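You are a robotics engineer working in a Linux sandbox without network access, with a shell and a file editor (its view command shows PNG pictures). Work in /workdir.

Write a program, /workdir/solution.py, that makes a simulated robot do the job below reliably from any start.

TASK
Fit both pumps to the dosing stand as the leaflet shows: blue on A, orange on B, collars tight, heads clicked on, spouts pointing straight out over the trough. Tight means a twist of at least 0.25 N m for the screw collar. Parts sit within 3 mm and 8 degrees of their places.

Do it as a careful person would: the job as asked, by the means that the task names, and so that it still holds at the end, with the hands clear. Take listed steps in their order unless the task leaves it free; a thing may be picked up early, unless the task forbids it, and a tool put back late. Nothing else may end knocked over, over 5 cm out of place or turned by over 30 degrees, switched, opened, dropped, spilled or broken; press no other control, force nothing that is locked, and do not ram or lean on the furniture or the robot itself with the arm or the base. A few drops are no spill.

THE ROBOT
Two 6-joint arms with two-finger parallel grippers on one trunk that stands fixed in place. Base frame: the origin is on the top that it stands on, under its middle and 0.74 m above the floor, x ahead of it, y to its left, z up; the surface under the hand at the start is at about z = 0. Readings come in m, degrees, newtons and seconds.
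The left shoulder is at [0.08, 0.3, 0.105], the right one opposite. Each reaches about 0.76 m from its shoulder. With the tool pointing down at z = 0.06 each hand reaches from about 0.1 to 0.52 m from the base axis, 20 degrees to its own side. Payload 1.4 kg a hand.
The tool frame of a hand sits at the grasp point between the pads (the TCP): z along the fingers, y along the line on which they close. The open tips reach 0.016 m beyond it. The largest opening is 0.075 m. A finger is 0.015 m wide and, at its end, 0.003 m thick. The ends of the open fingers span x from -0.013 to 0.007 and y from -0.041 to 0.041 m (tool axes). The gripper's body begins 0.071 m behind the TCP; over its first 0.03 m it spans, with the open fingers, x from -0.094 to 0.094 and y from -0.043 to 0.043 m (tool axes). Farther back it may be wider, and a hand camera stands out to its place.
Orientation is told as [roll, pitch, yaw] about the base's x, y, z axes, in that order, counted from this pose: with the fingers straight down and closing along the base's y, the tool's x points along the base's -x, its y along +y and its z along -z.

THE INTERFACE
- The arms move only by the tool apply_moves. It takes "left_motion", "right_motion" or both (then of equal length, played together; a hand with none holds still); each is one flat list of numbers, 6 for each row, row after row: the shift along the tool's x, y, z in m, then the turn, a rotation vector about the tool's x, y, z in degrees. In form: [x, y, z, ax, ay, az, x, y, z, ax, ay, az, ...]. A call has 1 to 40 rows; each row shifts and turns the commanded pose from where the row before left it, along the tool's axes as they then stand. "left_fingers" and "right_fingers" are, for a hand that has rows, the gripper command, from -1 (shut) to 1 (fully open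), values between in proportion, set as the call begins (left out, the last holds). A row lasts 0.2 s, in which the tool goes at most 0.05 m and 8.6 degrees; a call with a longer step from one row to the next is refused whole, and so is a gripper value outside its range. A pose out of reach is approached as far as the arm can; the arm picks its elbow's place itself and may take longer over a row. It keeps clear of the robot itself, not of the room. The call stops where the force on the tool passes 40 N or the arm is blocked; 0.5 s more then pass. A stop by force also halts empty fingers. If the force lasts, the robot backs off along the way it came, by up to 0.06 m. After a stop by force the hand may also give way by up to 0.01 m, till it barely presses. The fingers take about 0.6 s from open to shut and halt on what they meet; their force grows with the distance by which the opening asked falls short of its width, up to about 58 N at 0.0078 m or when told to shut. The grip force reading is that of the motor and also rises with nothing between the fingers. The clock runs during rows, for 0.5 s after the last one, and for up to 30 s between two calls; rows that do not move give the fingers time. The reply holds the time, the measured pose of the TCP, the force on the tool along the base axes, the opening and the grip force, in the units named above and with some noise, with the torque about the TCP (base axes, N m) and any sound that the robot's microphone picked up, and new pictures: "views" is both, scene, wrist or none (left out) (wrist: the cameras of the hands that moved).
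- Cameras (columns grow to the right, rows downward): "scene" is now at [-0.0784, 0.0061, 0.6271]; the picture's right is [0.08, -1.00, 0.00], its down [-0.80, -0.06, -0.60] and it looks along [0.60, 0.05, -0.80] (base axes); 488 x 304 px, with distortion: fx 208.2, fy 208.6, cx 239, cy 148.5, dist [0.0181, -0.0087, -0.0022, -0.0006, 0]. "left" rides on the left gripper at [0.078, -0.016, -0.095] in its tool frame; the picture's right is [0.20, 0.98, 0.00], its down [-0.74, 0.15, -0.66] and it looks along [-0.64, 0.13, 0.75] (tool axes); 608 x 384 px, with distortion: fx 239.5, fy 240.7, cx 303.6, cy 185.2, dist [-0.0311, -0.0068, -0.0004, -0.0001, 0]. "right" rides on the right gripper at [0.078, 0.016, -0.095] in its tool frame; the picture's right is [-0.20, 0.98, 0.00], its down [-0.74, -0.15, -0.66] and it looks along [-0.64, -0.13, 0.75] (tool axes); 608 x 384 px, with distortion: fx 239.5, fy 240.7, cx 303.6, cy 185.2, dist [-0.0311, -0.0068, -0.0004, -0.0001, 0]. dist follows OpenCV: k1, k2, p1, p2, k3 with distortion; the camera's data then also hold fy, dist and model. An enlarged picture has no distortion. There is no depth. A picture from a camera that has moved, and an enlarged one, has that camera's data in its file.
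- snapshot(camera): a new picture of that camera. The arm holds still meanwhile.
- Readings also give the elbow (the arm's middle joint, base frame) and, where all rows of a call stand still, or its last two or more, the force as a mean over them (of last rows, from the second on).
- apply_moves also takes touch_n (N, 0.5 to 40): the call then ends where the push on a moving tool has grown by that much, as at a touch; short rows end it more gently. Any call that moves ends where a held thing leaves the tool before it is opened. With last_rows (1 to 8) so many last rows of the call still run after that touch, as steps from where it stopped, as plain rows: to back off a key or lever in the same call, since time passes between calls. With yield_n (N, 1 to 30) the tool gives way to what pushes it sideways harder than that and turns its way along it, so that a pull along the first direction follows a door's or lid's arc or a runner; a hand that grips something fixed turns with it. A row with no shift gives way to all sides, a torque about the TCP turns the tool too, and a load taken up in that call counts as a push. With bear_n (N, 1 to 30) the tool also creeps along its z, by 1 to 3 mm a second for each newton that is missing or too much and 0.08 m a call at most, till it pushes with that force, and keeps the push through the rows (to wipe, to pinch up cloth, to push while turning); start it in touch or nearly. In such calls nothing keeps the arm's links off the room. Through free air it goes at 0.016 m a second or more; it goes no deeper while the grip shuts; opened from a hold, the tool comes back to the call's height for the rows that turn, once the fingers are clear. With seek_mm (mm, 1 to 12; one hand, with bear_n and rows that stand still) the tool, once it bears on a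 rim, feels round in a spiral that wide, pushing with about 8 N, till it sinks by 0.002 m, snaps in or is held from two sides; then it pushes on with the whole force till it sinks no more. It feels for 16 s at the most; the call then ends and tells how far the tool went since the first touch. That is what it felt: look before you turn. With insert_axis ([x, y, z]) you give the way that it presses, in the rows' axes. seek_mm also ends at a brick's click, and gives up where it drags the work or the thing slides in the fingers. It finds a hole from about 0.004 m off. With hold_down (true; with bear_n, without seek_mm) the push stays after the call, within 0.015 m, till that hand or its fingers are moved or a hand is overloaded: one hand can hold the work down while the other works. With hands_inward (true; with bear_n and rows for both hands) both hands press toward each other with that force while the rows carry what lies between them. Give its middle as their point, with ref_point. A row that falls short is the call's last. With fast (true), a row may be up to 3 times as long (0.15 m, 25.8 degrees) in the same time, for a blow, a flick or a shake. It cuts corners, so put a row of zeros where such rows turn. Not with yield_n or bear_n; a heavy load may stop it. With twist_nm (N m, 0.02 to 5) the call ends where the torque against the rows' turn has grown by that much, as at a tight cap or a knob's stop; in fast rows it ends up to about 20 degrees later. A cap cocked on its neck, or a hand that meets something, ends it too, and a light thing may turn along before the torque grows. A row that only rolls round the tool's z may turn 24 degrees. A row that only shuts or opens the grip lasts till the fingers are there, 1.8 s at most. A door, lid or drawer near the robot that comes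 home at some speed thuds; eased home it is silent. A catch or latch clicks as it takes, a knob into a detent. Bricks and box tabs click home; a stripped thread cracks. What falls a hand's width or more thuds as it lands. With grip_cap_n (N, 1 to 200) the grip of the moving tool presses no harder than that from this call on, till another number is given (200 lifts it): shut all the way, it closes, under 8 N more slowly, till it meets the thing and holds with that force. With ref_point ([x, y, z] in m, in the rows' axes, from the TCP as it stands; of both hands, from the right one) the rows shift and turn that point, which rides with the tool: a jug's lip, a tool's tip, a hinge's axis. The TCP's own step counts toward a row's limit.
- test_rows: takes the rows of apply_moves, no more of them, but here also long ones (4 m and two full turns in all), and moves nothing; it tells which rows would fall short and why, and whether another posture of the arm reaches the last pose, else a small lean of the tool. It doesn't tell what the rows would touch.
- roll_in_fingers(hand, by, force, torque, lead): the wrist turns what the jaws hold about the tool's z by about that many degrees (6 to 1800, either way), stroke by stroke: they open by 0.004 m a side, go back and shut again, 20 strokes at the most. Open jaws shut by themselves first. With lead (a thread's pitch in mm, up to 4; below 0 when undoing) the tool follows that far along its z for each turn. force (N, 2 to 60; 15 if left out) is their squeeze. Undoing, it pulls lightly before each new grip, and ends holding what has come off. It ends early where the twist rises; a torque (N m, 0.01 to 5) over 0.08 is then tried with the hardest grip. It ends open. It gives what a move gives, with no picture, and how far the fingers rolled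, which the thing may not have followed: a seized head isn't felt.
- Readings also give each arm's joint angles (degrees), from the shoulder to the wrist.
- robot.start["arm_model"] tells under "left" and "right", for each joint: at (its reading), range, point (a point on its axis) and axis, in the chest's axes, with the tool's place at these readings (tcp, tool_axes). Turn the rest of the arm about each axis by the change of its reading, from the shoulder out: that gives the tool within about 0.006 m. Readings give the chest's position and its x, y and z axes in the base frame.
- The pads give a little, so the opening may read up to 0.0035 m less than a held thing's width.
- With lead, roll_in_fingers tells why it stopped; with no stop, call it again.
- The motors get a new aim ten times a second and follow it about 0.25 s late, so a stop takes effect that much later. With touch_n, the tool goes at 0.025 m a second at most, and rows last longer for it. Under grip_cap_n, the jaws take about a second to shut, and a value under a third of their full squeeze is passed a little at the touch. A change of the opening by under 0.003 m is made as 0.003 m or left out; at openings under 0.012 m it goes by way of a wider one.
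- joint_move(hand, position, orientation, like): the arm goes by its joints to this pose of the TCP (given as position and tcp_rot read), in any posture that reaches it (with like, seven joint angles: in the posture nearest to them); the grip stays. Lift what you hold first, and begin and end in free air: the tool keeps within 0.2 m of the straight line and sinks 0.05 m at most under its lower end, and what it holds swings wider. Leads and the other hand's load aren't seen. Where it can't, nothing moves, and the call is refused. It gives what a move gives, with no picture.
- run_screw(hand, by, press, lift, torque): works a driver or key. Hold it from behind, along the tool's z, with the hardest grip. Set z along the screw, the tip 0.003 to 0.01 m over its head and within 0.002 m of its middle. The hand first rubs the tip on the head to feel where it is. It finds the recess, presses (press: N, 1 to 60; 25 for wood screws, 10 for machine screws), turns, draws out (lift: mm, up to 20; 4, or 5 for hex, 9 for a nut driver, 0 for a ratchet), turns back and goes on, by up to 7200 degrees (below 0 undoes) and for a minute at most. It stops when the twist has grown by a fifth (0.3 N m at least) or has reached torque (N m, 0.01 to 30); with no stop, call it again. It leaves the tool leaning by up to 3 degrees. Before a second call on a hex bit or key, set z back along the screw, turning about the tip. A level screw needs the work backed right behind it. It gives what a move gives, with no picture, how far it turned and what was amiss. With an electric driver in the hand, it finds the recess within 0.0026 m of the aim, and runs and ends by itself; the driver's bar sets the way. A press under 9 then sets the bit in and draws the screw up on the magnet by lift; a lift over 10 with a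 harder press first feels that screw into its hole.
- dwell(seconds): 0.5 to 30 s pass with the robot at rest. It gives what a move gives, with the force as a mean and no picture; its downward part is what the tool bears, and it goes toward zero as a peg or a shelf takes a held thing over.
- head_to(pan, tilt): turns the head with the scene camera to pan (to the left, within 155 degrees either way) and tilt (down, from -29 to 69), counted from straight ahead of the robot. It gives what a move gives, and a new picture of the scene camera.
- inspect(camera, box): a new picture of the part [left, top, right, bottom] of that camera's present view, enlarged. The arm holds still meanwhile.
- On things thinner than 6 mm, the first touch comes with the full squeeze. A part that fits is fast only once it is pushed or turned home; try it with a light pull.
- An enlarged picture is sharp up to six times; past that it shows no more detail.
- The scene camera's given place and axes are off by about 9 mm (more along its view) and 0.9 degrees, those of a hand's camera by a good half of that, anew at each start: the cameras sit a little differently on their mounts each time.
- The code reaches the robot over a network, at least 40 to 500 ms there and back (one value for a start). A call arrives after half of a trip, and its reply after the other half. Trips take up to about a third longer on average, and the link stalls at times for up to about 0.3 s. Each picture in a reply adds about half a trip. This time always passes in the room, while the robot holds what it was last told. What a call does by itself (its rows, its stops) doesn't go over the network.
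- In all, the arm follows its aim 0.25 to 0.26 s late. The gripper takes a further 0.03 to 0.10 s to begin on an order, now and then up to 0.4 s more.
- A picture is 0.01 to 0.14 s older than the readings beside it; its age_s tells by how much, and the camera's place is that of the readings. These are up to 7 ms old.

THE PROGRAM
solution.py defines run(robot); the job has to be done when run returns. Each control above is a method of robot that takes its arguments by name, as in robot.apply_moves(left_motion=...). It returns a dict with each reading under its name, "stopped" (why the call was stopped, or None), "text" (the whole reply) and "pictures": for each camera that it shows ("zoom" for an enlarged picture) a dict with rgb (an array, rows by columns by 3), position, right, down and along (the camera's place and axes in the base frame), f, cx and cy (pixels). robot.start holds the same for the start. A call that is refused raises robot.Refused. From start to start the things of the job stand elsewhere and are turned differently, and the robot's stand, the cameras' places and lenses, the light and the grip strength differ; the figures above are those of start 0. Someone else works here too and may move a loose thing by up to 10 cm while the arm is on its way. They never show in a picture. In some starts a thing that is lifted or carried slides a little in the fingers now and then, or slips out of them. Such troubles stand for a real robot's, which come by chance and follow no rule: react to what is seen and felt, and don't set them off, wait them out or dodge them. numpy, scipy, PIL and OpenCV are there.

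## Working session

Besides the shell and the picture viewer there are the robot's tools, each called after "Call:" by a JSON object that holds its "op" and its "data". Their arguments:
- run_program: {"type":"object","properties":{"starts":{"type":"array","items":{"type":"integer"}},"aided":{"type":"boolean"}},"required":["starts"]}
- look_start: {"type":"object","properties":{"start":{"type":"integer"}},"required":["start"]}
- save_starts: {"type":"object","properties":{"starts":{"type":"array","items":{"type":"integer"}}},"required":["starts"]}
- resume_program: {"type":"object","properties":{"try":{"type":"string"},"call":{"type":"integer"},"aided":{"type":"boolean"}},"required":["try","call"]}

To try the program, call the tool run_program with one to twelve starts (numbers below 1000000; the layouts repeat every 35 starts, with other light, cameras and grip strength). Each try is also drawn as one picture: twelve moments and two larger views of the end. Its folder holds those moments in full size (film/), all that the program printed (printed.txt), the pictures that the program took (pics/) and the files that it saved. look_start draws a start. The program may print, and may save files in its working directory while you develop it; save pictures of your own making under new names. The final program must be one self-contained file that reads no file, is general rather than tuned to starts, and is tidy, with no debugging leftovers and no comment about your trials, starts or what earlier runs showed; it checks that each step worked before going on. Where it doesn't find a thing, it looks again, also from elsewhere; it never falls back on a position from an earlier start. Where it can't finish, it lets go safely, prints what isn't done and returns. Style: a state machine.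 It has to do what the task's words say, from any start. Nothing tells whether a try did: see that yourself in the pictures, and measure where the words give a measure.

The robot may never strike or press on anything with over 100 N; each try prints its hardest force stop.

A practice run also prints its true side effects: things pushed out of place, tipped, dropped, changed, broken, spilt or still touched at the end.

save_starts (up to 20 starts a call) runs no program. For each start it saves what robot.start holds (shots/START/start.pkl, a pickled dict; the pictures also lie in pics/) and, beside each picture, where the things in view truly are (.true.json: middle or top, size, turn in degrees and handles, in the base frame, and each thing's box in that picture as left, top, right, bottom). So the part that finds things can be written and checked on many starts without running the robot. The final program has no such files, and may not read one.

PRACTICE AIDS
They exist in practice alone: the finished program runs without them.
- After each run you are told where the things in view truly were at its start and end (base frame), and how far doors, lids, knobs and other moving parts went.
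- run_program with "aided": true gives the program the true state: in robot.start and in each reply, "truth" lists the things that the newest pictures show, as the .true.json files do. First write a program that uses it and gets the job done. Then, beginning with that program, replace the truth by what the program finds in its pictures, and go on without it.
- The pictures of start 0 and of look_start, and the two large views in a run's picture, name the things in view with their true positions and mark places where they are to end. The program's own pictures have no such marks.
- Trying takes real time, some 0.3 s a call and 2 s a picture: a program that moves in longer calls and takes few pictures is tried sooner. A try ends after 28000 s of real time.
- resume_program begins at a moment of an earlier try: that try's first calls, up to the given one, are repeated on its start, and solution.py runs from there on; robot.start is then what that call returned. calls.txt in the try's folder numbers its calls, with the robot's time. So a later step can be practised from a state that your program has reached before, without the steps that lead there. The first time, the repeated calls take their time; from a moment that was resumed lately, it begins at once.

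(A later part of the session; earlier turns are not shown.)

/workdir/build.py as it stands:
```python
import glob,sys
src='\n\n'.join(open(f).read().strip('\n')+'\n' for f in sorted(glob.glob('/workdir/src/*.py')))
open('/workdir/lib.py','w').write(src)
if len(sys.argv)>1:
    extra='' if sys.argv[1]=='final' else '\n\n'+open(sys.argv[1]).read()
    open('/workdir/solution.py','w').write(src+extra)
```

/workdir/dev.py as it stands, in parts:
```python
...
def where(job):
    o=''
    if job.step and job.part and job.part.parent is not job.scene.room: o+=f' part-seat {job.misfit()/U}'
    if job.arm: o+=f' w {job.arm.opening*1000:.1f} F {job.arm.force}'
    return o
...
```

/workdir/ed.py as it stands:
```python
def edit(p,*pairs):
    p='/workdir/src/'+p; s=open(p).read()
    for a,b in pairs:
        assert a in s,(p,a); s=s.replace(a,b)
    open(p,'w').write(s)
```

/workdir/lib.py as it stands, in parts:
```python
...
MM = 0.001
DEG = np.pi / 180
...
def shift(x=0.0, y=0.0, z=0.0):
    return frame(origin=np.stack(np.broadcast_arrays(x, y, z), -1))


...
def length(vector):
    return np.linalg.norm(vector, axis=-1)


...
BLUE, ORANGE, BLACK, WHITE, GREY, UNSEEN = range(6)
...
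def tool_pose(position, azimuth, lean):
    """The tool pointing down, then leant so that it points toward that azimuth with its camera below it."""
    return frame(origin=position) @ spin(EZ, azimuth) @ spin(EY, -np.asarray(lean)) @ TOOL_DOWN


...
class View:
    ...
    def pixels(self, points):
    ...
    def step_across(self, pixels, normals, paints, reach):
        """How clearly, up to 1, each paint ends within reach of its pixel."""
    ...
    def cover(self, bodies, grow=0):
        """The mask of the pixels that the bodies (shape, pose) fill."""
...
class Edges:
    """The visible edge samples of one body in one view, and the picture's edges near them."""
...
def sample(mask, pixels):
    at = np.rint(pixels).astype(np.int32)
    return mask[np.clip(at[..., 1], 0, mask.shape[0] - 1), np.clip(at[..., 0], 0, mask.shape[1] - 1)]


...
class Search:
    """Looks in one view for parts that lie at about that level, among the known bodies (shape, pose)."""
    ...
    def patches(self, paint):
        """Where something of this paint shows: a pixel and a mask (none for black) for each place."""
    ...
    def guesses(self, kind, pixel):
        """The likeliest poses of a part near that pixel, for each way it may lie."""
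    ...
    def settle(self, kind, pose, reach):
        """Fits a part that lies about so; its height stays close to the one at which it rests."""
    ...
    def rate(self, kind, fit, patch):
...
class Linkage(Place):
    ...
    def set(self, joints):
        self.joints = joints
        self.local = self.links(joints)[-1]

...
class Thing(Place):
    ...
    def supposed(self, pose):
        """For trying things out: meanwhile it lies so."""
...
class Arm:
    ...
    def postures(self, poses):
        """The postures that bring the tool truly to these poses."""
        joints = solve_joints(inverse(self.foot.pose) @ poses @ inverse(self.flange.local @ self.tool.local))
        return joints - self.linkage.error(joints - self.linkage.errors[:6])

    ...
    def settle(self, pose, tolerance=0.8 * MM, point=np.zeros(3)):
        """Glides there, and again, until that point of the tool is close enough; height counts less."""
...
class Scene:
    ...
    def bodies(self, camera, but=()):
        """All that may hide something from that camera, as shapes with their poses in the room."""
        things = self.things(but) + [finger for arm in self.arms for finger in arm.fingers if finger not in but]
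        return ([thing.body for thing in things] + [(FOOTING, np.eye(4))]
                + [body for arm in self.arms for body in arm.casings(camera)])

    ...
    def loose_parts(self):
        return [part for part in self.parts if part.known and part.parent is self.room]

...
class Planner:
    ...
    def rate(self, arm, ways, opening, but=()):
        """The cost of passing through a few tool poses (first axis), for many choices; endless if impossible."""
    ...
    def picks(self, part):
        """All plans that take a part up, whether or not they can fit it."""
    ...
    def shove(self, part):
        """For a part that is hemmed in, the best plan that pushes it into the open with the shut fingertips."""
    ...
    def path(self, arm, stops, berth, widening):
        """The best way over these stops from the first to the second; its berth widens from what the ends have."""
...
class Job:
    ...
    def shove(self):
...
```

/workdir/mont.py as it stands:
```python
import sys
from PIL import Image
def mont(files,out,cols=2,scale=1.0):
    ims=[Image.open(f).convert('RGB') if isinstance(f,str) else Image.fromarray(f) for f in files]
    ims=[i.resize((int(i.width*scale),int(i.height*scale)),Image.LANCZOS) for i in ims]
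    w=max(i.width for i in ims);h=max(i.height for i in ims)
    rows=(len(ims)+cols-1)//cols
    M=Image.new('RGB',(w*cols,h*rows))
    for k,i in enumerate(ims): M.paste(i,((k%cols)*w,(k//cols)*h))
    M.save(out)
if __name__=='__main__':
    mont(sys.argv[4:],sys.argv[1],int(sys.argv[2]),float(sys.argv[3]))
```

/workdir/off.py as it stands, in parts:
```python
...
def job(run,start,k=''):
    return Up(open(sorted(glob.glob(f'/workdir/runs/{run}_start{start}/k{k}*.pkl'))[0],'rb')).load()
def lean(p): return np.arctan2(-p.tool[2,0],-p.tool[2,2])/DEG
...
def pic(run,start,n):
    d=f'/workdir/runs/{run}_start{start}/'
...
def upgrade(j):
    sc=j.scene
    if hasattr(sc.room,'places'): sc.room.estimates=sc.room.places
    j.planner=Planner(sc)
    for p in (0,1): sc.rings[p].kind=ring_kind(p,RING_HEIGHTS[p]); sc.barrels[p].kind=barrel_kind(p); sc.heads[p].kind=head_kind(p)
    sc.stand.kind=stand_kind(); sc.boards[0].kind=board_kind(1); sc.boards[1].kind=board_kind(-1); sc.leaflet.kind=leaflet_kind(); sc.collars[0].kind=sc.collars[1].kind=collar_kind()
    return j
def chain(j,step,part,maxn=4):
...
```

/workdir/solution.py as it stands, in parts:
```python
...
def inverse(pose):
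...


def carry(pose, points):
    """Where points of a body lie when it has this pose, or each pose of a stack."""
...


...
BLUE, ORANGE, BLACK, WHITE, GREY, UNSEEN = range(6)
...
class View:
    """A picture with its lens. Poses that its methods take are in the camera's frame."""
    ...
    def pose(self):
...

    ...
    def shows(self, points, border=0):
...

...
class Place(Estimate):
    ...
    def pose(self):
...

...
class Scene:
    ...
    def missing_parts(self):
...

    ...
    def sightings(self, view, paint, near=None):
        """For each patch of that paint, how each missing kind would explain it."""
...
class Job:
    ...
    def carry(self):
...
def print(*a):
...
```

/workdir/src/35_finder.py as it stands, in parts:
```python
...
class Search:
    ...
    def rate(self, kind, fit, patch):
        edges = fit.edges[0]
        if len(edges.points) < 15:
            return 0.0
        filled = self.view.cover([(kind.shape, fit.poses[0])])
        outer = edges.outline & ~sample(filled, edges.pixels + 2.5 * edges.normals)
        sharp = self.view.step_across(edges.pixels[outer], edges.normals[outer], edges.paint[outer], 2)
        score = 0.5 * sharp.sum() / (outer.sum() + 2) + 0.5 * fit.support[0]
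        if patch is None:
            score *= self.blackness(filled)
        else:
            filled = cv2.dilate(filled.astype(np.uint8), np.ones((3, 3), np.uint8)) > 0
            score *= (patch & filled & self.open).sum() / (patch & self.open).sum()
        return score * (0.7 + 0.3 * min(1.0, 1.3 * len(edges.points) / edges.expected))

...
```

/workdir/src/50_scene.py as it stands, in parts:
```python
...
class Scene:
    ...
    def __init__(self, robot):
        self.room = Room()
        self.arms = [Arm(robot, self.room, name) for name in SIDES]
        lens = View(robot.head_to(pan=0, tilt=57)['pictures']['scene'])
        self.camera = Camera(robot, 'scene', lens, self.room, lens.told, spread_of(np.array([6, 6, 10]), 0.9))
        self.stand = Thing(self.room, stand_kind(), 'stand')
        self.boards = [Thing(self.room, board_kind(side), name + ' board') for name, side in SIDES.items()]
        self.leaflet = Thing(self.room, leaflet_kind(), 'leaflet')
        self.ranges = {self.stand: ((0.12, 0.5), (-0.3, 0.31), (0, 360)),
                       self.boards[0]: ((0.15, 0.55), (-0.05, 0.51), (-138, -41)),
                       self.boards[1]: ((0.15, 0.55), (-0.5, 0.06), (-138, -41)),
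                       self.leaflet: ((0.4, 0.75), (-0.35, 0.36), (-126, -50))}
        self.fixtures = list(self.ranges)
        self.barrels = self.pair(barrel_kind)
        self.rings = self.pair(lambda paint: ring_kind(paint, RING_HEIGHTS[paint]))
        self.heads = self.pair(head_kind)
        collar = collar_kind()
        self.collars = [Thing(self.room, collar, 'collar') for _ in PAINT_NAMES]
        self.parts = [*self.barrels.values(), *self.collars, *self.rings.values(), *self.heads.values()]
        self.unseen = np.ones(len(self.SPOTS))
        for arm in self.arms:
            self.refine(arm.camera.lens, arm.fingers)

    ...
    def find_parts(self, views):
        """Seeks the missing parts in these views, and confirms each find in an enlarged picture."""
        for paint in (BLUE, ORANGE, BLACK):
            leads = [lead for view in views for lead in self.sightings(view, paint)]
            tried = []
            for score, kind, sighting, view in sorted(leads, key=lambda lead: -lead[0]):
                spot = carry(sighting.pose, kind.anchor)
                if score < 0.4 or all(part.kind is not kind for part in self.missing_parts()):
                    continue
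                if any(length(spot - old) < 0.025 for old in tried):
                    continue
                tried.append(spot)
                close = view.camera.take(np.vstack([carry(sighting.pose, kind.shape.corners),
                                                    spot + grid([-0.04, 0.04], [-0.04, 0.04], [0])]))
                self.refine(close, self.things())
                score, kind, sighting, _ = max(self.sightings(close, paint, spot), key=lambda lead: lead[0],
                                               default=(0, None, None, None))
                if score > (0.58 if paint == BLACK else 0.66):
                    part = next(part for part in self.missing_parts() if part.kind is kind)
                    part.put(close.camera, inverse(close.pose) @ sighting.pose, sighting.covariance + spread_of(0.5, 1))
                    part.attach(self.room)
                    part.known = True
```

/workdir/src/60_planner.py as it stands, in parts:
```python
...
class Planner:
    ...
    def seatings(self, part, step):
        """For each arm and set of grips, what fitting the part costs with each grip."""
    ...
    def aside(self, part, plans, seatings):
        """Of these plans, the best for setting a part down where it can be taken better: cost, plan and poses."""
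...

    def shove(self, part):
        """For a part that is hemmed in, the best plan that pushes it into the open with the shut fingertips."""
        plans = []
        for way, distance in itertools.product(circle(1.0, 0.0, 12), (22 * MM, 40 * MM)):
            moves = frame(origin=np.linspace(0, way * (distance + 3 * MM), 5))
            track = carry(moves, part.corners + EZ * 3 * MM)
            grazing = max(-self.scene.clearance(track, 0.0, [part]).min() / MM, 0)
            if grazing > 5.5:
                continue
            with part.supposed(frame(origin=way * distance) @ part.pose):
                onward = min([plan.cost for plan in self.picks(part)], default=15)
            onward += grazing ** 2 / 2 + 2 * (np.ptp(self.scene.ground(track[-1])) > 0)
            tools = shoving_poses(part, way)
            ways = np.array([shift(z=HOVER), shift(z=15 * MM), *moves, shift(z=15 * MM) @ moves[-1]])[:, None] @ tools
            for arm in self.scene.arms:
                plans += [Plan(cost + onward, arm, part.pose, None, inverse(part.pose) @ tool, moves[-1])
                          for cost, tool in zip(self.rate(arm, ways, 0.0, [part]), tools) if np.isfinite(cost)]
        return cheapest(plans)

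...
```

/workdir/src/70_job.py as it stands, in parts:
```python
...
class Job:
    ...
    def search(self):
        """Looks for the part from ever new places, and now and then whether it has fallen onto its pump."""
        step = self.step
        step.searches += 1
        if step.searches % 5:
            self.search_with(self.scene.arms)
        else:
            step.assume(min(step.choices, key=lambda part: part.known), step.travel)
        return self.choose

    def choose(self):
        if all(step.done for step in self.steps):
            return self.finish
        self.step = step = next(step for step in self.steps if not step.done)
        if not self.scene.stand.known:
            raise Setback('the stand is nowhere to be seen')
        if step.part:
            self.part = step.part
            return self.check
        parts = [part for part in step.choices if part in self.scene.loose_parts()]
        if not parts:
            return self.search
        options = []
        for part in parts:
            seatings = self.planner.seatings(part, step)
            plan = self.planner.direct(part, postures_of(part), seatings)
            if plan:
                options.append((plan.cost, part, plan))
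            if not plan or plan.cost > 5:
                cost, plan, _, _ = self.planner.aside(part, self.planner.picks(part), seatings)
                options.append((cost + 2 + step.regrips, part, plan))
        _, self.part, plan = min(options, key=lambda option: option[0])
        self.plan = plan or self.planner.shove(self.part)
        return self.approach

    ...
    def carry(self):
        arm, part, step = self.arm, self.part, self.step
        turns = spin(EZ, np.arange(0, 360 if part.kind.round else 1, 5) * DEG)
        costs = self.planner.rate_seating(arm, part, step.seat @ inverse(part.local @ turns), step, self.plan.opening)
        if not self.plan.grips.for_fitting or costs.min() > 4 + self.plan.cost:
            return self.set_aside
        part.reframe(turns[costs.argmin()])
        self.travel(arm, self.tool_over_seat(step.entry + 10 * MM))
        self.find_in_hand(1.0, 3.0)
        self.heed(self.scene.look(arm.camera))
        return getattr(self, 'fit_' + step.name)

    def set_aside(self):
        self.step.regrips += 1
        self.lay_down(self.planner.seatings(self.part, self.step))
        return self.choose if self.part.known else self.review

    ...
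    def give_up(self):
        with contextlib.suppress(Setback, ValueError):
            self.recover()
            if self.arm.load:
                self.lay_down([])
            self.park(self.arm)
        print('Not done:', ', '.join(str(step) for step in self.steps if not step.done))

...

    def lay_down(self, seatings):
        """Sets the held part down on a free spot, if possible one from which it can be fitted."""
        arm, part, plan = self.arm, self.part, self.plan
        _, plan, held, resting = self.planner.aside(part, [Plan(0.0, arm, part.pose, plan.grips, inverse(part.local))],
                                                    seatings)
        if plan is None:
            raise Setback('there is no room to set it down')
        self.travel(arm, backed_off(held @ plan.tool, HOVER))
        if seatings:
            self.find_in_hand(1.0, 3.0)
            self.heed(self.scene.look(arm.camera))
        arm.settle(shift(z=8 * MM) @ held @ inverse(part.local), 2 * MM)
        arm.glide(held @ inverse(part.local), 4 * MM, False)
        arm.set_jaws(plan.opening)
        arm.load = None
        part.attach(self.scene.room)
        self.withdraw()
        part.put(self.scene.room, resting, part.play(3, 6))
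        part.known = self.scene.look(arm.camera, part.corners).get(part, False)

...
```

Call:
{"op": "run_program", "data": {"starts": [30,65,100,131,61], "aided": true}}

```text
start 30: the program ran to its end; ended at 77 s after 28 calls; force stops 0; side effects: none; picture: runs/031_start30/film.png
truly, at the start (base frame, m): dosing stand middle [0.277, 0.084, 0.057], turned 153.0 degrees; blue pump barrel middle [0.416, 0.267, 0.09], turned -160.0 degrees; blue stroke ring middle [0.279, -0.253, 0.014], turned -21.0 degrees; orange pump barrel middle [0.35, -0.162, 0.022], turned 91.0 degrees; orange stroke ring middle [0.346, 0.285, 0.022], turned -127.0 degrees; screw collar middle [0.29, 0.28, 0.018], turned -90.0 degrees; blue pump head middle [0.358, 0.439, 0.017], turned -144.0 degrees; screw collar middle [0.287, -0.095, 0.018], turned -168.0 degrees; orange pump head middle [0.423, -0.256, 0.014], turned 139.0 degrees; first pump parts board middle [0.34, 0.325, 0.055], turned -90.0 degrees; second pump parts board middle [0.34, -0.165, 0.055], turned -90.0 degrees; pump leaflet middle [0.606, 0.063, 0.133], turned -83.0 degrees
truly, at the end (base frame, m): dosing stand middle [0.277, 0.084, 0.057], turned 153.0 degrees; blue pump barrel middle [0.416, 0.267, 0.09], turned -160.0 degrees; blue stroke ring middle [0.279, -0.253, 0.014], turned -21.0 degrees; orange pump barrel middle [0.35, -0.162, 0.022], turned 91.0 degrees; orange stroke ring middle [0.346, 0.285, 0.022], turned -127.0 degrees; screw collar middle [0.29, 0.28, 0.018], turned -90.0 degrees; blue pump head middle [0.358, 0.439, 0.017], turned -144.0 degrees; screw collar middle [0.287, -0.095, 0.018], turned -168.0 degrees; orange pump head middle [0.423, -0.256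, 0.014], turned 139.0 degrees; second pump parts board middle [0.34, -0.165, 0.055], turned -90.0 degrees; pump leaflet middle [0.606, 0.063, 0.133], turned -83.0 degrees; first pump parts board middle [0.34, 0.325, 0.055], turned -90.0 degrees

start 65: the program ran to its end; ended at 71 s after 27 calls; force stops 0; side effects: none; picture: runs/031_start65/film.png
truly, at the start (base frame, m): dosing stand middle [0.277, 0.084, 0.057], turned 153.0 degrees; blue pump barrel middle [0.416, 0.267, 0.09], turned -160.0 degrees; blue stroke ring middle [0.279, -0.253, 0.014], turned -21.0 degrees; orange pump barrel middle [0.35, -0.162, 0.022], turned 91.0 degrees; orange stroke ring middle [0.346, 0.285, 0.022], turned -127.0 degrees; screw collar middle [0.29, 0.28, 0.018], turned -90.0 degrees; blue pump head middle [0.358, 0.439, 0.017], turned -144.0 degrees; screw collar middle [0.287, -0.095, 0.018], turned -168.0 degrees; orange pump head middle [0.423, -0.256, 0.014], turned 139.0 degrees; first pump parts board middle [0.34, 0.325, 0.055], turned -90.0 degrees; second pump parts board middle [0.34, -0.165, 0.055], turned -90.0 degrees; pump leaflet middle [0.606, 0.063, 0.133], turned -83.0 degrees
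truly, at the end (base frame, m): dosing stand middle [0.277, 0.084, 0.057], turned 153.0 degrees; blue pump barrel middle [0.416, 0.267, 0.09], turned -160.0 degrees; blue stroke ring middle [0.279, -0.253, 0.014], turned -21.0 degrees; orange pump barrel middle [0.35, -0.162, 0.022], turned 91.0 degrees; orange stroke ring middle [0.346, 0.285, 0.022], turned -127.0 degrees; screw collar middle [0.29, 0.28, 0.018], turned -90.0 degrees; blue pump head middle [0.358, 0.439, 0.017], turned -144.0 degrees; screw collar middle [0.287, -0.095, 0.018], turned -168.0 degrees; orange pump head middle [0.423, -0.256, 0.014], turned 139.0 degrees; second pump parts board middle [0.34, -0.165, 0.055], turned -90.0 degrees; first pump parts board middle [0.34, 0.325, 0.055], turned -90.0 degrees

start 100: the program ran to its end; ended at 74 s after 29 calls; force stops 0; side effects: none; picture: runs/031_start100/film.png
truly, at the start (base frame, m): dosing stand middle [0.277, 0.084, 0.057], turned 153.0 degrees; blue pump barrel middle [0.416, 0.267, 0.09], turned -160.0 degrees; blue stroke ring middle [0.279, -0.253, 0.014], turned -21.0 degrees; orange pump barrel middle [0.35, -0.162, 0.022], turned 91.0 degrees; orange stroke ring middle [0.346, 0.285, 0.022], turned -127.0 degrees; screw collar middle [0.29, 0.28, 0.018], turned -90.0 degrees; blue pump head middle [0.358, 0.439, 0.017], turned -144.0 degrees; screw collar middle [0.287, -0.095, 0.018], turned -168.0 degrees; orange pump head middle [0.423, -0.256, 0.014], turned 139.0 degrees; first pump parts board middle [0.34, 0.325, 0.055], turned -90.0 degrees; second pump parts board middle [0.34, -0.165, 0.055], turned -90.0 degrees; pump leaflet middle [0.606, 0.063, 0.133], turned -83.0 degrees
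truly, at the end (base frame, m): dosing stand middle [0.277, 0.084, 0.057], turned 153.0 degrees; blue pump barrel middle [0.416, 0.267, 0.09], turned -160.0 degrees; blue stroke ring middle [0.279, -0.253, 0.014], turned -21.0 degrees; orange pump barrel middle [0.35, -0.162, 0.022], turned 91.0 degrees; orange stroke ring middle [0.346, 0.285, 0.022], turned -127.0 degrees; screw collar middle [0.29, 0.28, 0.018], turned -90.0 degrees; blue pump head middle [0.358, 0.439, 0.017], turned -144.0 degrees; screw collar middle [0.287, -0.095, 0.018], turned -168.0 degrees; orange pump head middle [0.423, -0.256, 0.014], turned 139.0 degrees; second pump parts board middle [0.34, -0.165, 0.055], turned -90.0 degrees; first pump parts board middle [0.34, 0.325, 0.055], turned -90.0 degrees; pump leaflet middle [0.606, 0.063, 0.133], turned -83.0 degrees

start 131: the program ran to its end; ended at 70 s after 27 calls; force stops 0; side effects: none; picture: runs/031_start131/film.png
truly, at the start (base frame, m): dosing stand middle [0.33, 0.08, 0.057], turned -90.0 degrees; blue pump barrel middle [0.401, 0.263, 0.022], turned 139.0 degrees; blue stroke ring middle [0.351, -0.127, 0.014], turned -171.0 degrees; orange pump barrel middle [0.498, -0.127, 0.014], turned -11.0 degrees; orange stroke ring middle [0.416, 0.321, 0.022], turned 46.0 degrees; screw collar middle [0.293, 0.256, 0.018], turned 125.0 degrees; blue pump head middle [0.358, 0.446, 0.017], turned 171.0 degrees; screw collar middle [0.273, -0.101, 0.018], turned 103.0 degrees; orange pump head middle [0.387, -0.2, 0.022], turned 111.0 degrees; first pump parts board middle [0.332, 0.329, 0.055], turned -92.0 degrees; second pump parts board middle [0.34, -0.165, 0.055], turned -90.0 degrees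; pump leaflet middle [0.598, 0.131, 0.133], turned -87.0 degrees
truly, at the end (base frame, m): dosing stand middle [0.33, 0.08, 0.057], turned -90.0 degrees; blue pump barrel middle [0.401, 0.263, 0.022], turned 139.0 degrees; blue stroke ring middle [0.351, -0.127, 0.014], turned -171.0 degrees; orange pump barrel middle [0.498, -0.127, 0.014], turned -11.0 degrees; orange stroke ring middle [0.416, 0.321, 0.022], turned 46.0 degrees; screw collar middle [0.293, 0.256, 0.018], turned 125.0 degrees; blue pump head middle [0.358, 0.446, 0.017], turned 171.0 degrees; screw collar middle [0.273, -0.101, 0.018], turned 103.0 degrees; orange pump head middle [0.387, -0.2, 0.022], turned 111.0 degrees; second pump parts board middle [0.34, -0.165, 0.055], turned -90.0 degrees; pump leaflet middle [0.598, 0.131, 0.133], turned -87.0 degrees; first pump parts board middle [0.332, 0.329, 0.055], turned -92.0 degrees

start 61: the program ran to its end; ended at 74 s after 28 calls; force stops 0; side effects: none; picture: runs/031_start61/film.png
truly, at the start (base frame, m): dosing stand middle [0.33, 0.08, 0.057], turned -90.0 degrees; blue pump barrel middle [0.401, 0.263, 0.022], turned 139.0 degrees; blue stroke ring middle [0.351, -0.127, 0.014], turned -171.0 degrees; orange pump barrel middle [0.498, -0.127, 0.014], turned -11.0 degrees; orange stroke ring middle [0.416, 0.321, 0.022], turned 46.0 degrees; screw collar middle [0.293, 0.256, 0.018], turned 125.0 degrees; blue pump head middle [0.358, 0.446, 0.017], turned 171.0 degrees; screw collar middle [0.273, -0.101, 0.018], turned 103.0 degrees; orange pump head middle [0.387, -0.2, 0.022], turned 111.0 degrees; first pump parts board middle [0.332, 0.329, 0.055], turned -92.0 degrees; second pump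 parts board middle [0.34, -0.165, 0.055], turned -90.0 degrees; pump leaflet middle [0.598, 0.131, 0.133], turned -87.0 degrees
truly, at the end (base frame, m): dosing stand middle [0.33, 0.08, 0.057], turned -90.0 degrees; blue pump barrel middle [0.401, 0.263, 0.022], turned 139.0 degrees; blue stroke ring middle [0.351, -0.127, 0.014], turned -171.0 degrees; orange pump barrel middle [0.498, -0.127, 0.014], turned -11.0 degrees; orange stroke ring middle [0.416, 0.321, 0.022], turned 46.0 degrees; screw collar middle [0.293, 0.256, 0.018], turned 125.0 degrees; blue pump head middle [0.358, 0.446, 0.017], turned 171.0 degrees; screw collar middle [0.273, -0.101, 0.018], turned 103.0 degrees; orange pump head middle [0.387, -0.2, 0.022], turned 111.0 degrees; second pump parts board middle [0.34, -0.165, 0.055], turned -90.0 degrees; first pump parts board middle [0.332, 0.329, 0.055], turned -92.0 degrees; pump leaflet middle [0.598, 0.131, 0.133], turned -87.0 degrees
```

```bash
cd /workdir; cp final_v2.py solution.py; cat > x30.py <<'E'
from off import *
np.set_printoptions(precision=2,suppress=True)
for s in (30,65,100):
    j=upgrade(job('031',s)); sc=j.scene; b=sc.barrels[0]
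    print(s,'missing',[p.name for p in sc.missing_parts()], b.pose[:3,3]*1000 if b.known else '')
    b.known=False
    for l in open(f'runs/031_start{s}/calls.txt'):
        n=int(l.split()[0])
        if l.split()[-1] not in('inspect','snapshot') or n>20: continue
        p=pic('031',s,n)
        if p['position'][2]<0.5: continue
        v=View(p,sc.camera)
        if not v.shows(carry(inverse(v.pose),np.array([0.416,0.267,0.12])),10): continue
        t=time.time(); r=sc.sightings(v,BLUE)
        print(' ',n,'f%.0f'%v.focal[0],'%.1fs'%(time.time()-t),[(round(float(x[0]),2),np.rint(x[2].pose[:3,3]*1000).tolist(),x[2].pose[:3,2].round(2).tolist()) for x in r])
E
python3 x30.py
```

```text
30 missing [] [420.89 275.46 108.18]
  6 f197 0.2s [(0.71, [425.0, 276.0, 103.0], [0.19, 0.08, 0.98])]
  7 f517 0.2s [(0.64, [426.0, 277.0, 104.0], [0.04, 0.02, 1.0])]
  8 f518 0.3s [(0.61, [426.0, 277.0, 105.0], [0.03, 0.02, 1.0]), (0.18, [387.0, 425.0, 23.0], [-0.9, 0.35, 0.27])]
  12 f1189 0.2s [(0.66, [424.0, 277.0, 106.0], [0.06, -0.02, 1.0])]
  18 f197 0.2s [(0.7, [425.0, 276.0, 103.0], [0.17, 0.07, 0.98])]
  19 f1121 0.2s [(0.66, [426.0, 277.0, 105.0], [0.04, -0.0, 1.0])]
65 missing [] [425.91 260.05 108.53]
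  6 f194 0.3s [(0.45, [328.0, 361.0, 98.0], [-0.35, -0.28, 0.89]), (0.47, [279.0, -255.0, 24.0], [-0.98, 0.16, 0.09])]
  7 f516 0.2s [(0.36, [315.0, -244.0, 26.0], [-1.0, -0.09, 0.02])]
  8 f518 0.2s [(0.14, [396.0, 407.0, 24.0], [-0.85, 0.48, 0.23])]
  12 f1168 0.1s []
  18 f194 0.3s [(0.38, [326.0, 358.0, 100.0], [-0.41, -0.42, 0.81]), (0.52, [302.0, -236.0, 23.0], [-0.89, -0.46, 0.06])]
100 missing ['blue barrel'] 
  6 f209 0.2s [(0.7, [423.0, 264.0, 105.0], [0.16, 0.06, 0.99])]
  7 f521 0.2s [(0.67, [426.0, 265.0, 105.0], [0.03, 0.01, 1.0])]
  8 f522 0.3s [(0.65, [425.0, 265.0, 104.0], [0.03, 0.01, 1.0]), (0.17, [382.0, 419.0, 26.0], [-0.63, 0.75, -0.18])]
  12 f1257 0.2s [(0.66, [423.0, 265.0, 106.0], [0.06, -0.02, 1.0])]
  18 f209 0.2s [(0.7, [424.0, 265.0, 104.0], [0.14, 0.05, 0.99])]
  19 f1139 0.2s [(0.68, [424.0, 265.0, 105.0], [0.04, -0.0, 1.0])]
```

```bash
cd /workdir; cat > /tmp/t.py <<'E'
import sys; sys.path.insert(0,'/workdir')
from off import *
np.set_printoptions(precision=2,suppress=True)
ims=[]
for s in (30,65):
    j=upgrade(job('031',s)); sc=j.scene; b=sc.barrels[0]; P=b.pose; b.known=False
    v=View(pic('031',s,12),sc.camera)
    se=Search(v,sc.bodies(v.camera),sc.ground,0.0)
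    im=np.clip(v.rgb,0,255).astype(np.uint8).copy(); im[~se.open]=im[~se.open]//2; im[se.masks[BLUE]]=(0,255,255); ims.append(im)
    for pixel,patch in se.patches(BLUE):
        for pose,odd in se.guesses(b.kind,pixel):
            f=se.settle(b.kind,pose,7*MM); e=f.edges[0]
            filled=v.cover([(b.kind.shape,f.poses[0])]); outer=e.outline&~sample(filled,e.pixels+2.5*e.normals)
            sharp=v.step_across(e.pixels[outer],e.normals[outer],e.paint[outer],2)
            print(s,pose[:3,3]*1000,pose[:3,2],'rate %.2f sharp %.2f (blue %.2f) sup %.2f vis %.2f'%(se.rate(b.kind,f,patch),sharp.mean(),sharp[e.paint[outer]==BLUE].mean(),f.support[0],len(e.points)/e.expected),(patch&se.open).sum(),patch.sum(),(patch&se.open&filled).sum())
    im=np.clip(v.rgb,0,255).astype(np.uint8).copy(); e=Edges(v,b.kind.shape,inverse(v.pose)@P,se.known)
    for u in np.rint(e.pixels).astype(int): im[u[1],u[0]]=(0,255,0)
    ims.append(im)
Image.fromarray(cv2.resize(np.vstack([np.hstack(ims[:2]),np.hstack(ims[2:])]),None,fx=1.3,fy=1.3)).save('v/a.png')
E
rm -f v/a.png; python3 /tmp/t.py
```

```text
30 [508.87 326.78  21.26] [0.92 0.38 0.1 ] rate 0.40 sharp 0.48 (blue 0.66) sup 0.42 vis 0.74 3005 3032 2627
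30 [527.03 339.86  16.26] [-0.92 -0.38  0.1 ] rate 0.24 sharp 0.34 (blue 0.20) sup 0.37 vis 0.80 3005 3032 1957
30 [426.25 275.65 104.6 ] [0. 0. 1.] rate 0.69 sharp 0.42 (blue 0.98) sup 0.96 vis 0.89 3005 3032 3005
```

View /workdir/v/a.png

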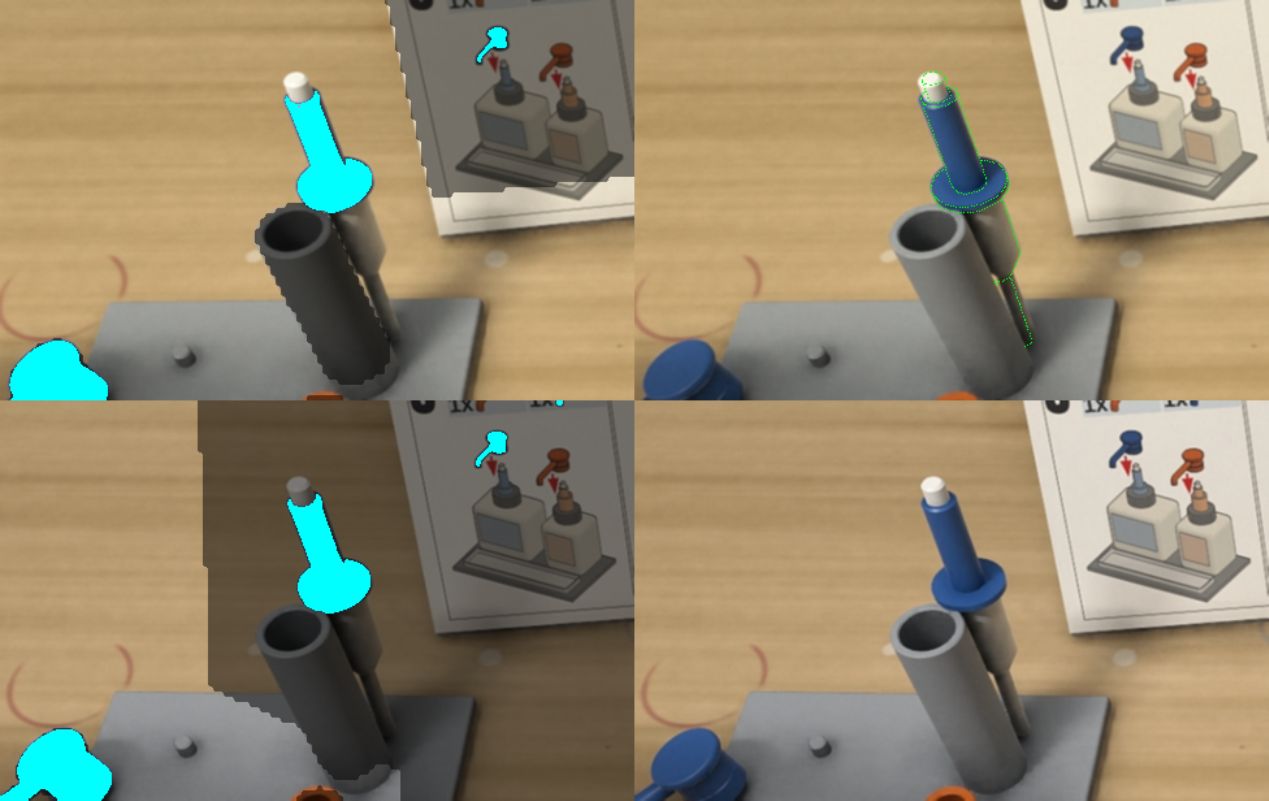

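```bash
cd /workdir; cat >> off.py <<'E'
def parked(j):
    for a in j.scene.arms: a.linkage.set(a.postures(tool_pose((0.14,0.56*a.side,0.2),72*DEG*a.side,20*DEG)))
    return j
E
cat > x31.py <<'E'
from off import *
np.set_printoptions(precision=2,suppress=True)
rows=[]
for d in sorted(glob.glob('runs/02[3478]_start*')+glob.glob('runs/031_start*')):
    run,s=re.match(r'runs/(\d+)_start(\d+)',d).groups()
    try: j=parked(upgrade(job(run,s,'0')))
    except Exception as e: continue
    sc=j.scene
    for l in open(d+'/calls.txt'):
        n=int(l.split()[0])
        if n>17: break
        if l.split()[-1]!='inspect' or n<10: continue
        v=View(pic(run,s,n),sc.camera)
        for paint in (0,1):
            ps=[p for p in sc.parts if p.kind.paint==paint and p.known]
            ts=[p for p in ps if v.shows(carry(inverse(v.pose)@p.pose,p.kind.anchor),100)]
            if not ts: continue
            for p in ps: p.known=False
            se=Search(v,sc.bodies(v.camera),sc.ground,0.0); kind=sc.barrels[paint].kind
            for pixel,patch in se.patches(paint):
                for pose,odd in se.guesses(kind,pixel):
                    f=se.settle(kind,pose,7*MM); e=f.edges[0]
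                    if len(e.points)<15: continue
                    filled=v.cover([(kind.shape,f.poses[0])]); outer=e.outline&~sample(filled,e.pixels+2.5*e.normals)
                    sharp=v.step_across(e.pixels[outer],e.normals[outer],e.paint[outer],2); own=e.paint[outer]==paint
                    r=se.rate(kind,f,patch); base=0.5*sharp.sum()/(outer.sum()+2)+0.5*f.support[0]
                    alt=lambda x,w:r/base*(0.5*(x*w).sum()/(w.sum()+2)+0.5*f.support[0])-odd
                    B=sc.barrels[paint]; P=v.pose@f.poses[0]
                    true=(B in ps and length(P[:3,3]-B.pose[:3,3])<0.015 and P[:3,2]@B.pose[:3,2]>0.97) or (s=='100' and paint==0 and P[2,2]>0.95 and length(P[:2,3]-(0.42,0.27))<0.02)
                    rows.append((true,r-odd,alt(np.where(own,sharp,np.abs(sharp)),own*0+1.),alt(sharp,np.where(own,1,0.3)),alt(sharp,own*1.),f'{run}/{s}/{n}'))
            for p in ps: p.known=True
T=np.array([r[1:5] for r in rows if r[0]]); F=np.array([r[1:5] for r in rows if not r[0]])
print(len(T),len(F)); print('true low\n',np.sort(T,0)[:10].T); print('false high\n',np.sort(F,0)[::-1][:10].T)
print([r[5] for r in sorted([r for r in rows if not r[0]],key=lambda r:-r[3])[:6]])
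E
python3 build.py; time python3 x31.py
```

```text
116 791
true low
 [[0.09 0.34 0.65 0.66 0.66 0.68 0.71 0.74 0.79 0.8 ]
 [0.12 0.43 0.65 0.68 0.71 0.74 0.78 0.78 0.79 0.8 ]
 [0.08 0.42 0.66 0.68 0.72 0.72 0.77 0.77 0.78 0.78]
 [0.06 0.54 0.66 0.67 0.69 0.71 0.73 0.73 0.74 0.75]]
false high
 [[0.87 0.77 0.65 0.64 0.59 0.59 0.55 0.46 0.46 0.45]
 [0.87 0.77 0.66 0.65 0.6  0.59 0.55 0.48 0.47 0.46]
 [0.83 0.76 0.65 0.64 0.56 0.51 0.48 0.48 0.48 0.45]
 [0.78 0.75 0.65 0.63 0.54 0.53 0.49 0.48 0.47 0.47]]
['024/19/15', '023/14/16', '027/54/13', '024/19/13', '028/84/10', '028/89/11']
real	0m59.586s
user	0m58.077s
sys	0m0.987s
```

```bash
cd /workdir; python3 - <<'E'
from ed import edit
edit('35_finder.py',("""        score = 0.5 * sharp.sum()""","""        sharp = np.where(edges.paint[outer] == WHITE, np.abs(sharp), sharp)    # In shade, white may be the darker.
        score = 0.5 * sharp.sum()"""))
edit('50_scene.py',("""        self.unseen = np.ones(len(self.SPOTS))
""","""        self.unseen = np.ones(len(self.SPOTS))
        self.leniency = 0.0
"""),("if score > (0.58 if paint == BLACK else 0.66):","if score + self.leniency > (0.58 if paint == BLACK else 0.66):"))
edit('70_job.py',("""        \"\"\"Looks for the part from ever new places, and now and then whether it has fallen onto its pump.\"\"\"
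        step = self.step
        step.searches += 1
""","""        \"\"\"Looks for the part from ever new places, ever less choosy, and now and then whether it is on its pump.\"\"\"
        step = self.step
        step.searches += 1
        self.scene.leniency = min(self.scene.leniency + 0.015, 0.14)
"""),("""            return self.search
        options = []
""","""            return self.search
        self.scene.leniency = 0.0
        options = []
"""))
E
python3 build.py; sed -i "s/j=upgrade(job('031',s))/j=parked(upgrade(job('031',s)))/" x30.py; sed -i 's/^    j.planner=Planner(sc)/    j.planner=Planner(sc); sc.leniency=0.0/' off.py; python3 x30.py | grep -E "missing|f1[0-9][0-9][0-9]"; d=runs/030_start131/pics; rm -f v/a.png; ls $d/*.png | sed -n 16,75p | xargs -n1 basename | sed 's/.png//' | tr '\n' ' '
```

```text
30 missing [] [420.89 275.46 108.18]
  12 f1189 0.3s [(0.78, [424.0, 277.0, 106.0], [0.06, -0.02, 1.0])]
  19 f1121 0.2s [(0.7, [426.0, 277.0, 105.0], [0.04, -0.0, 1.0])]
65 missing [] [425.91 260.05 108.53]
  12 f1168 0.2s [(0.78, [429.0, 262.0, 106.0], [0.06, -0.03, 1.0])]
100 missing ['blue barrel'] 
  12 f1257 0.2s [(0.78, [423.0, 265.0, 106.0], [0.06, -0.02, 1.0])]
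  19 f1139 0.2s [(0.71, [424.0, 265.0, 105.0], [0.04, -0.0, 1.0])]
022_scene 023_zoom 026_left 027_zoom 030_left 035_right 038_right 044_left 047_scene 051_scene 052_zoom 053_zoom 054_zoom 055_scene 059_left 062_left 063_zoom 073_scene 075_scene 076_zoom 077_zoom 078_zoom 079_scene 082_left 083_scene 084_scene 085_zoom 086_zoom 087_zoom 088_zoom 089_scene 093_left 094_zoom 102_scene 104_scene 105_zoom 106_zoom 107_zoom 108_scene 111_left 112_scene 113_scene 114_zoom 115_zoom 116_zoom 117_zoom 118_scene 121_left 122_zoom 128_zoom 131_zoom 134_zoom 135_left 137_zoom 138_zoom 140_zoom 141_zoom 154_zoom 155_zoom 160_right 
```

```bash
cd /workdir; cat > x32.py <<'E'
from off import *
np.set_printoptions(precision=1,suppress=True)
for s in (131,61):
    j=upgrade(job('031',s)); sc=j.scene; b=sc.barrels[0]; pl=j.planner; st=j.steps[0]
    print(s,b.known,b.pose[:3,3]*1000,b.pose[:3,2].round(2),'ring',sc.rings[1].pose[:3,3]*1000)
    for ring in (True,False):
        sc.rings[1].known=ring
        t=time.time(); P=b.local
        o=[]
        for k in range(4):
            ps=pl.picks(b)
            if ps:
                o.append(('picks',len(ps),round(min(p.cost for p in ps),1),chain(j,st,b))); break
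            sh=pl.shove(b)
            if not sh: o.append('no shove'); break
            o.append(('shove',sh.arm.name,round(sh.cost,1),sh.shove[:2,3]*1000)); b.local=sh.shove@b.pose
        b.local=P
        print('  ring',ring,o,'%.0fs'%(time.time()-t))
E
python3 x32.py; d=runs/030_start131/pics;  python3 mont.py v/a.png 4 0.62 $d/053_zoom.png $d/062_left.png $d/077_zoom.png $d/088_zoom.png $d/093_left.png $d/106_zoom.png $d/117_zoom.png $d/121_left.png
```

```text
131 True [412.3 280.3  24.7] [0.6 0.8 0.1] ring [415.6 323.1   8.1]
  ring True ['no shove'] 6s
  ring False [('picks', 63, np.float64(0.3), (['D l 0.3 l72'], True))] 1s
61 True [413.6 275.5  24.1] [0.6 0.8 0.1] ring [417.2 318.6   8.2]
  ring True [('shove', 'left', np.float64(2.7), array([37.2, 21.5])), ('picks', 64, np.float64(0.5), (['D l 0.5 l80'], True))] 7s
  ring False [('picks', 63, np.float64(0.3), (['D l 0.3 l72'], True))] 1s
```

View /workdir/v/a.png

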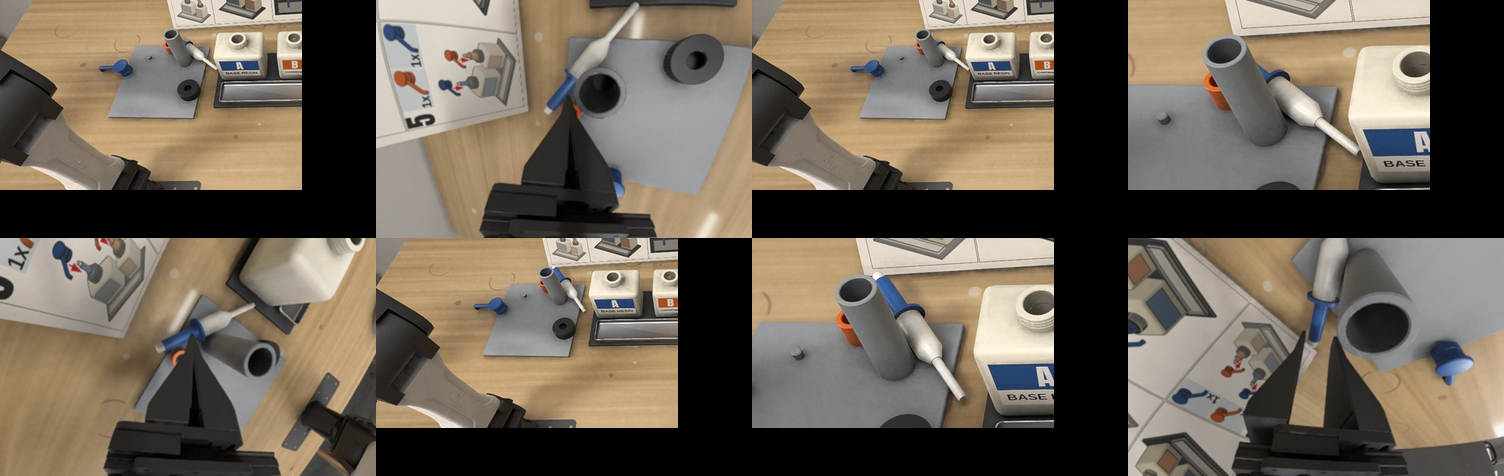

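```bash
cd /workdir; python3 - <<'E'
from ed import edit
edit('60_planner.py',("""    def shove(self, part):
        \"\"\"For a part that is hemmed in, the best plan that pushes it into the open with the shut fingertips.\"\"\"
""","""    def freeing(self, part):
        \"\"\"For a part that is hemmed in, what to move and how: if possible, a loose part in its way is taken up.\"\"\"
        hindrances = []
        for other in self.scene.loose_parts():
            with other.supposed(shift(z=-1.0)):
                if other is not part and self.picks(part):
                    hindrances.append(other)
        takings = ((other, self.aside(other, self.picks(other), [])[1]) for other in hindrances)
        shovings = ((other, self.shove(other)) for other in [part] + hindrances)
        return next(((other, plan) for other, plan in itertools.chain(takings, shovings) if plan), (part, None))

    def shove(self, part):
        \"\"\"The best plan that pushes a part into the open with the shut fingertips.\"\"\"
"""))
edit('70_job.py',("""        _, self.part, plan = min(options, key=lambda option: option[0])
        self.plan = plan or self.planner.shove(self.part)
""","""        _, part, plan = min(options, key=lambda option: option[0])
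        self.part, self.plan = (part, plan) if plan else self.planner.freeing(part)
"""),("""        if not self.plan.grips.for_fitting or costs.min() > 4 + self.plan.cost:
""","""        if part not in step.choices or not self.plan.grips.for_fitting or costs.min() > 4 + self.plan.cost:
"""),("""        self.lay_down(self.planner.seatings(self.part, self.step))
""","""        self.lay_down(self.planner.seatings(self.part, self.step) if self.part in self.step.choices else [])
"""),("""                self.lay_down([])
""","""                self.lay_down([], looking=False)
"""),("    def lay_down(self, seatings):","    def lay_down(self, seatings, looking=True):"),("""        if seatings:
            self.find_in_hand""","""        if looking:
            self.find_in_hand"""))
E
python3 build.py; cat > x32.py <<'E'
from off import *
np.set_printoptions(precision=1,suppress=True)
for s in (131,61):
    j=upgrade(job('031',s)); sc=j.scene; b=sc.barrels[0]; pl=j.planner; st=j.steps[0]
    print(len(pl.picks(sc.rings[1])))
    t=time.time(); o,p=pl.freeing(b); print(s,o.name,p and (p.arm.name,p.cost,lean(p),p.shove is not None and p.shove[:3,3]*1000),'%.0fs'%(time.time()-t))
    if p and p.grips:
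        c,_,h,r=pl.aside(o,[p],[]); print(c,o.pose[:3,3]*1000,r[:3,3]*1000,r[2,2]); o.local=r; print(chain(j,st,b))
E
python3 x32.py
```

```text
3
131 orange ring ('left', np.float64(2.5565231740541545), np.float64(-16.0), False) 9s
27.89484147368692 [415.6 323.1   8.1] [340. 360.   8.] 1.0
(['D l 0.3 l72'], True)
2
61 orange ring ('left', np.float64(1.958385839940578), np.float64(-16.0), False) 9s
27.34966112084256 [417.2 318.6   8.2] [300. 360.   8.] 1.0
(['D l 0.3 l72'], True)
```

```bash
cd /workdir; d=runs/030_start30; awk 'NR>=560 && NR<=690 {printf "%s", substr($4,1,1)} NR>=560 && NR<=690 && NR%10==0 {printf "(%d)",NR}' $d/calls.txt; echo; python3 - <<'E'
from off import *
calls=[int(l.split()[0]) for l in open('runs/030_start30/calls.txt') if l.split()[-1] in('inspect','snapshot')]
ims=[]
for n in [c for c in calls if 575<c<680]:
    p=pic('030',30,n); im=cv2.resize(p['rgb'],(243,152)); cv2.putText(im,str(n),(3,14),0,0.5,(255,255,0)); ims.append(im)
ims=ims[:42]
while len(ims)%6: ims.append(0*ims[0])
Image.fromarray(np.vstack([np.hstack(ims[i:i+6]) for i in range(0,len(ims),6)])).save('v/a.png')
E
```

```text
i(560)aaaaaaiiaa(570)aaaiiaaaaa(580)aaaiiaaaai(590)iaaaaaaaaa(600)aiiaaaaaaa(610)aaaiiaaaaa(620)aaaaaaasas(630)iiisiaisai(640)iaiiaaaaaa(650)aiiaasiaai(660)aaaaiaisai(670)iaaaaaaaaa(680)iiaaaaiiaa(690)
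```

View /workdir/v/a.png

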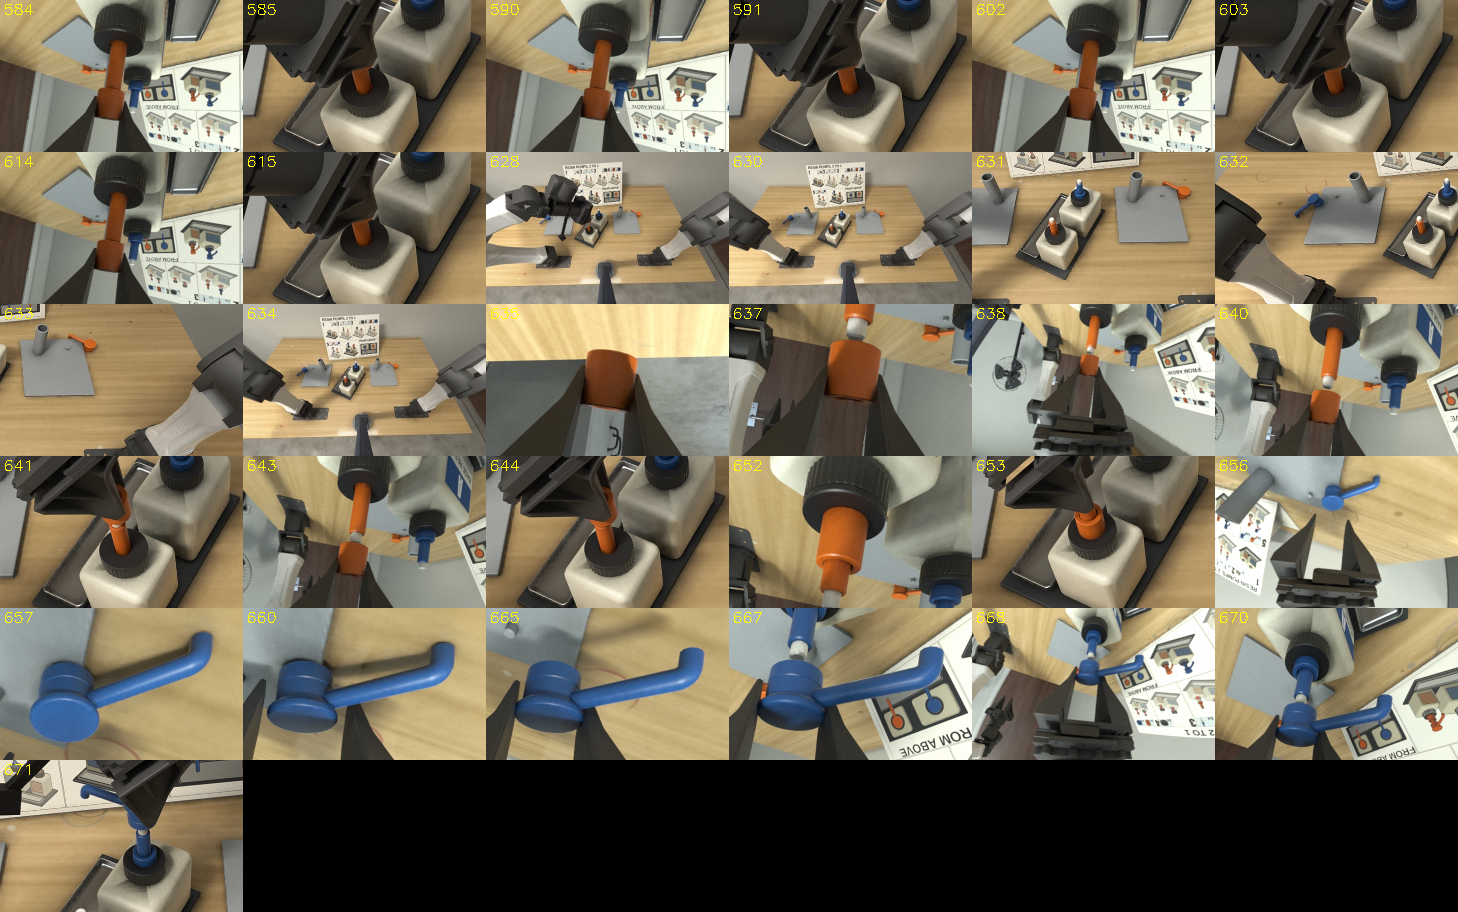

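```bash
cd /workdir; awk 'length>120{print FILENAME": "FNR": "length}' src/*.py; echo '{"keep":["choose","press","recover"],"stop":"take_collar"}' > cfg.json; python3 build.py dev.py; grep -c "def freeing" solution.py
```

```text
1
```

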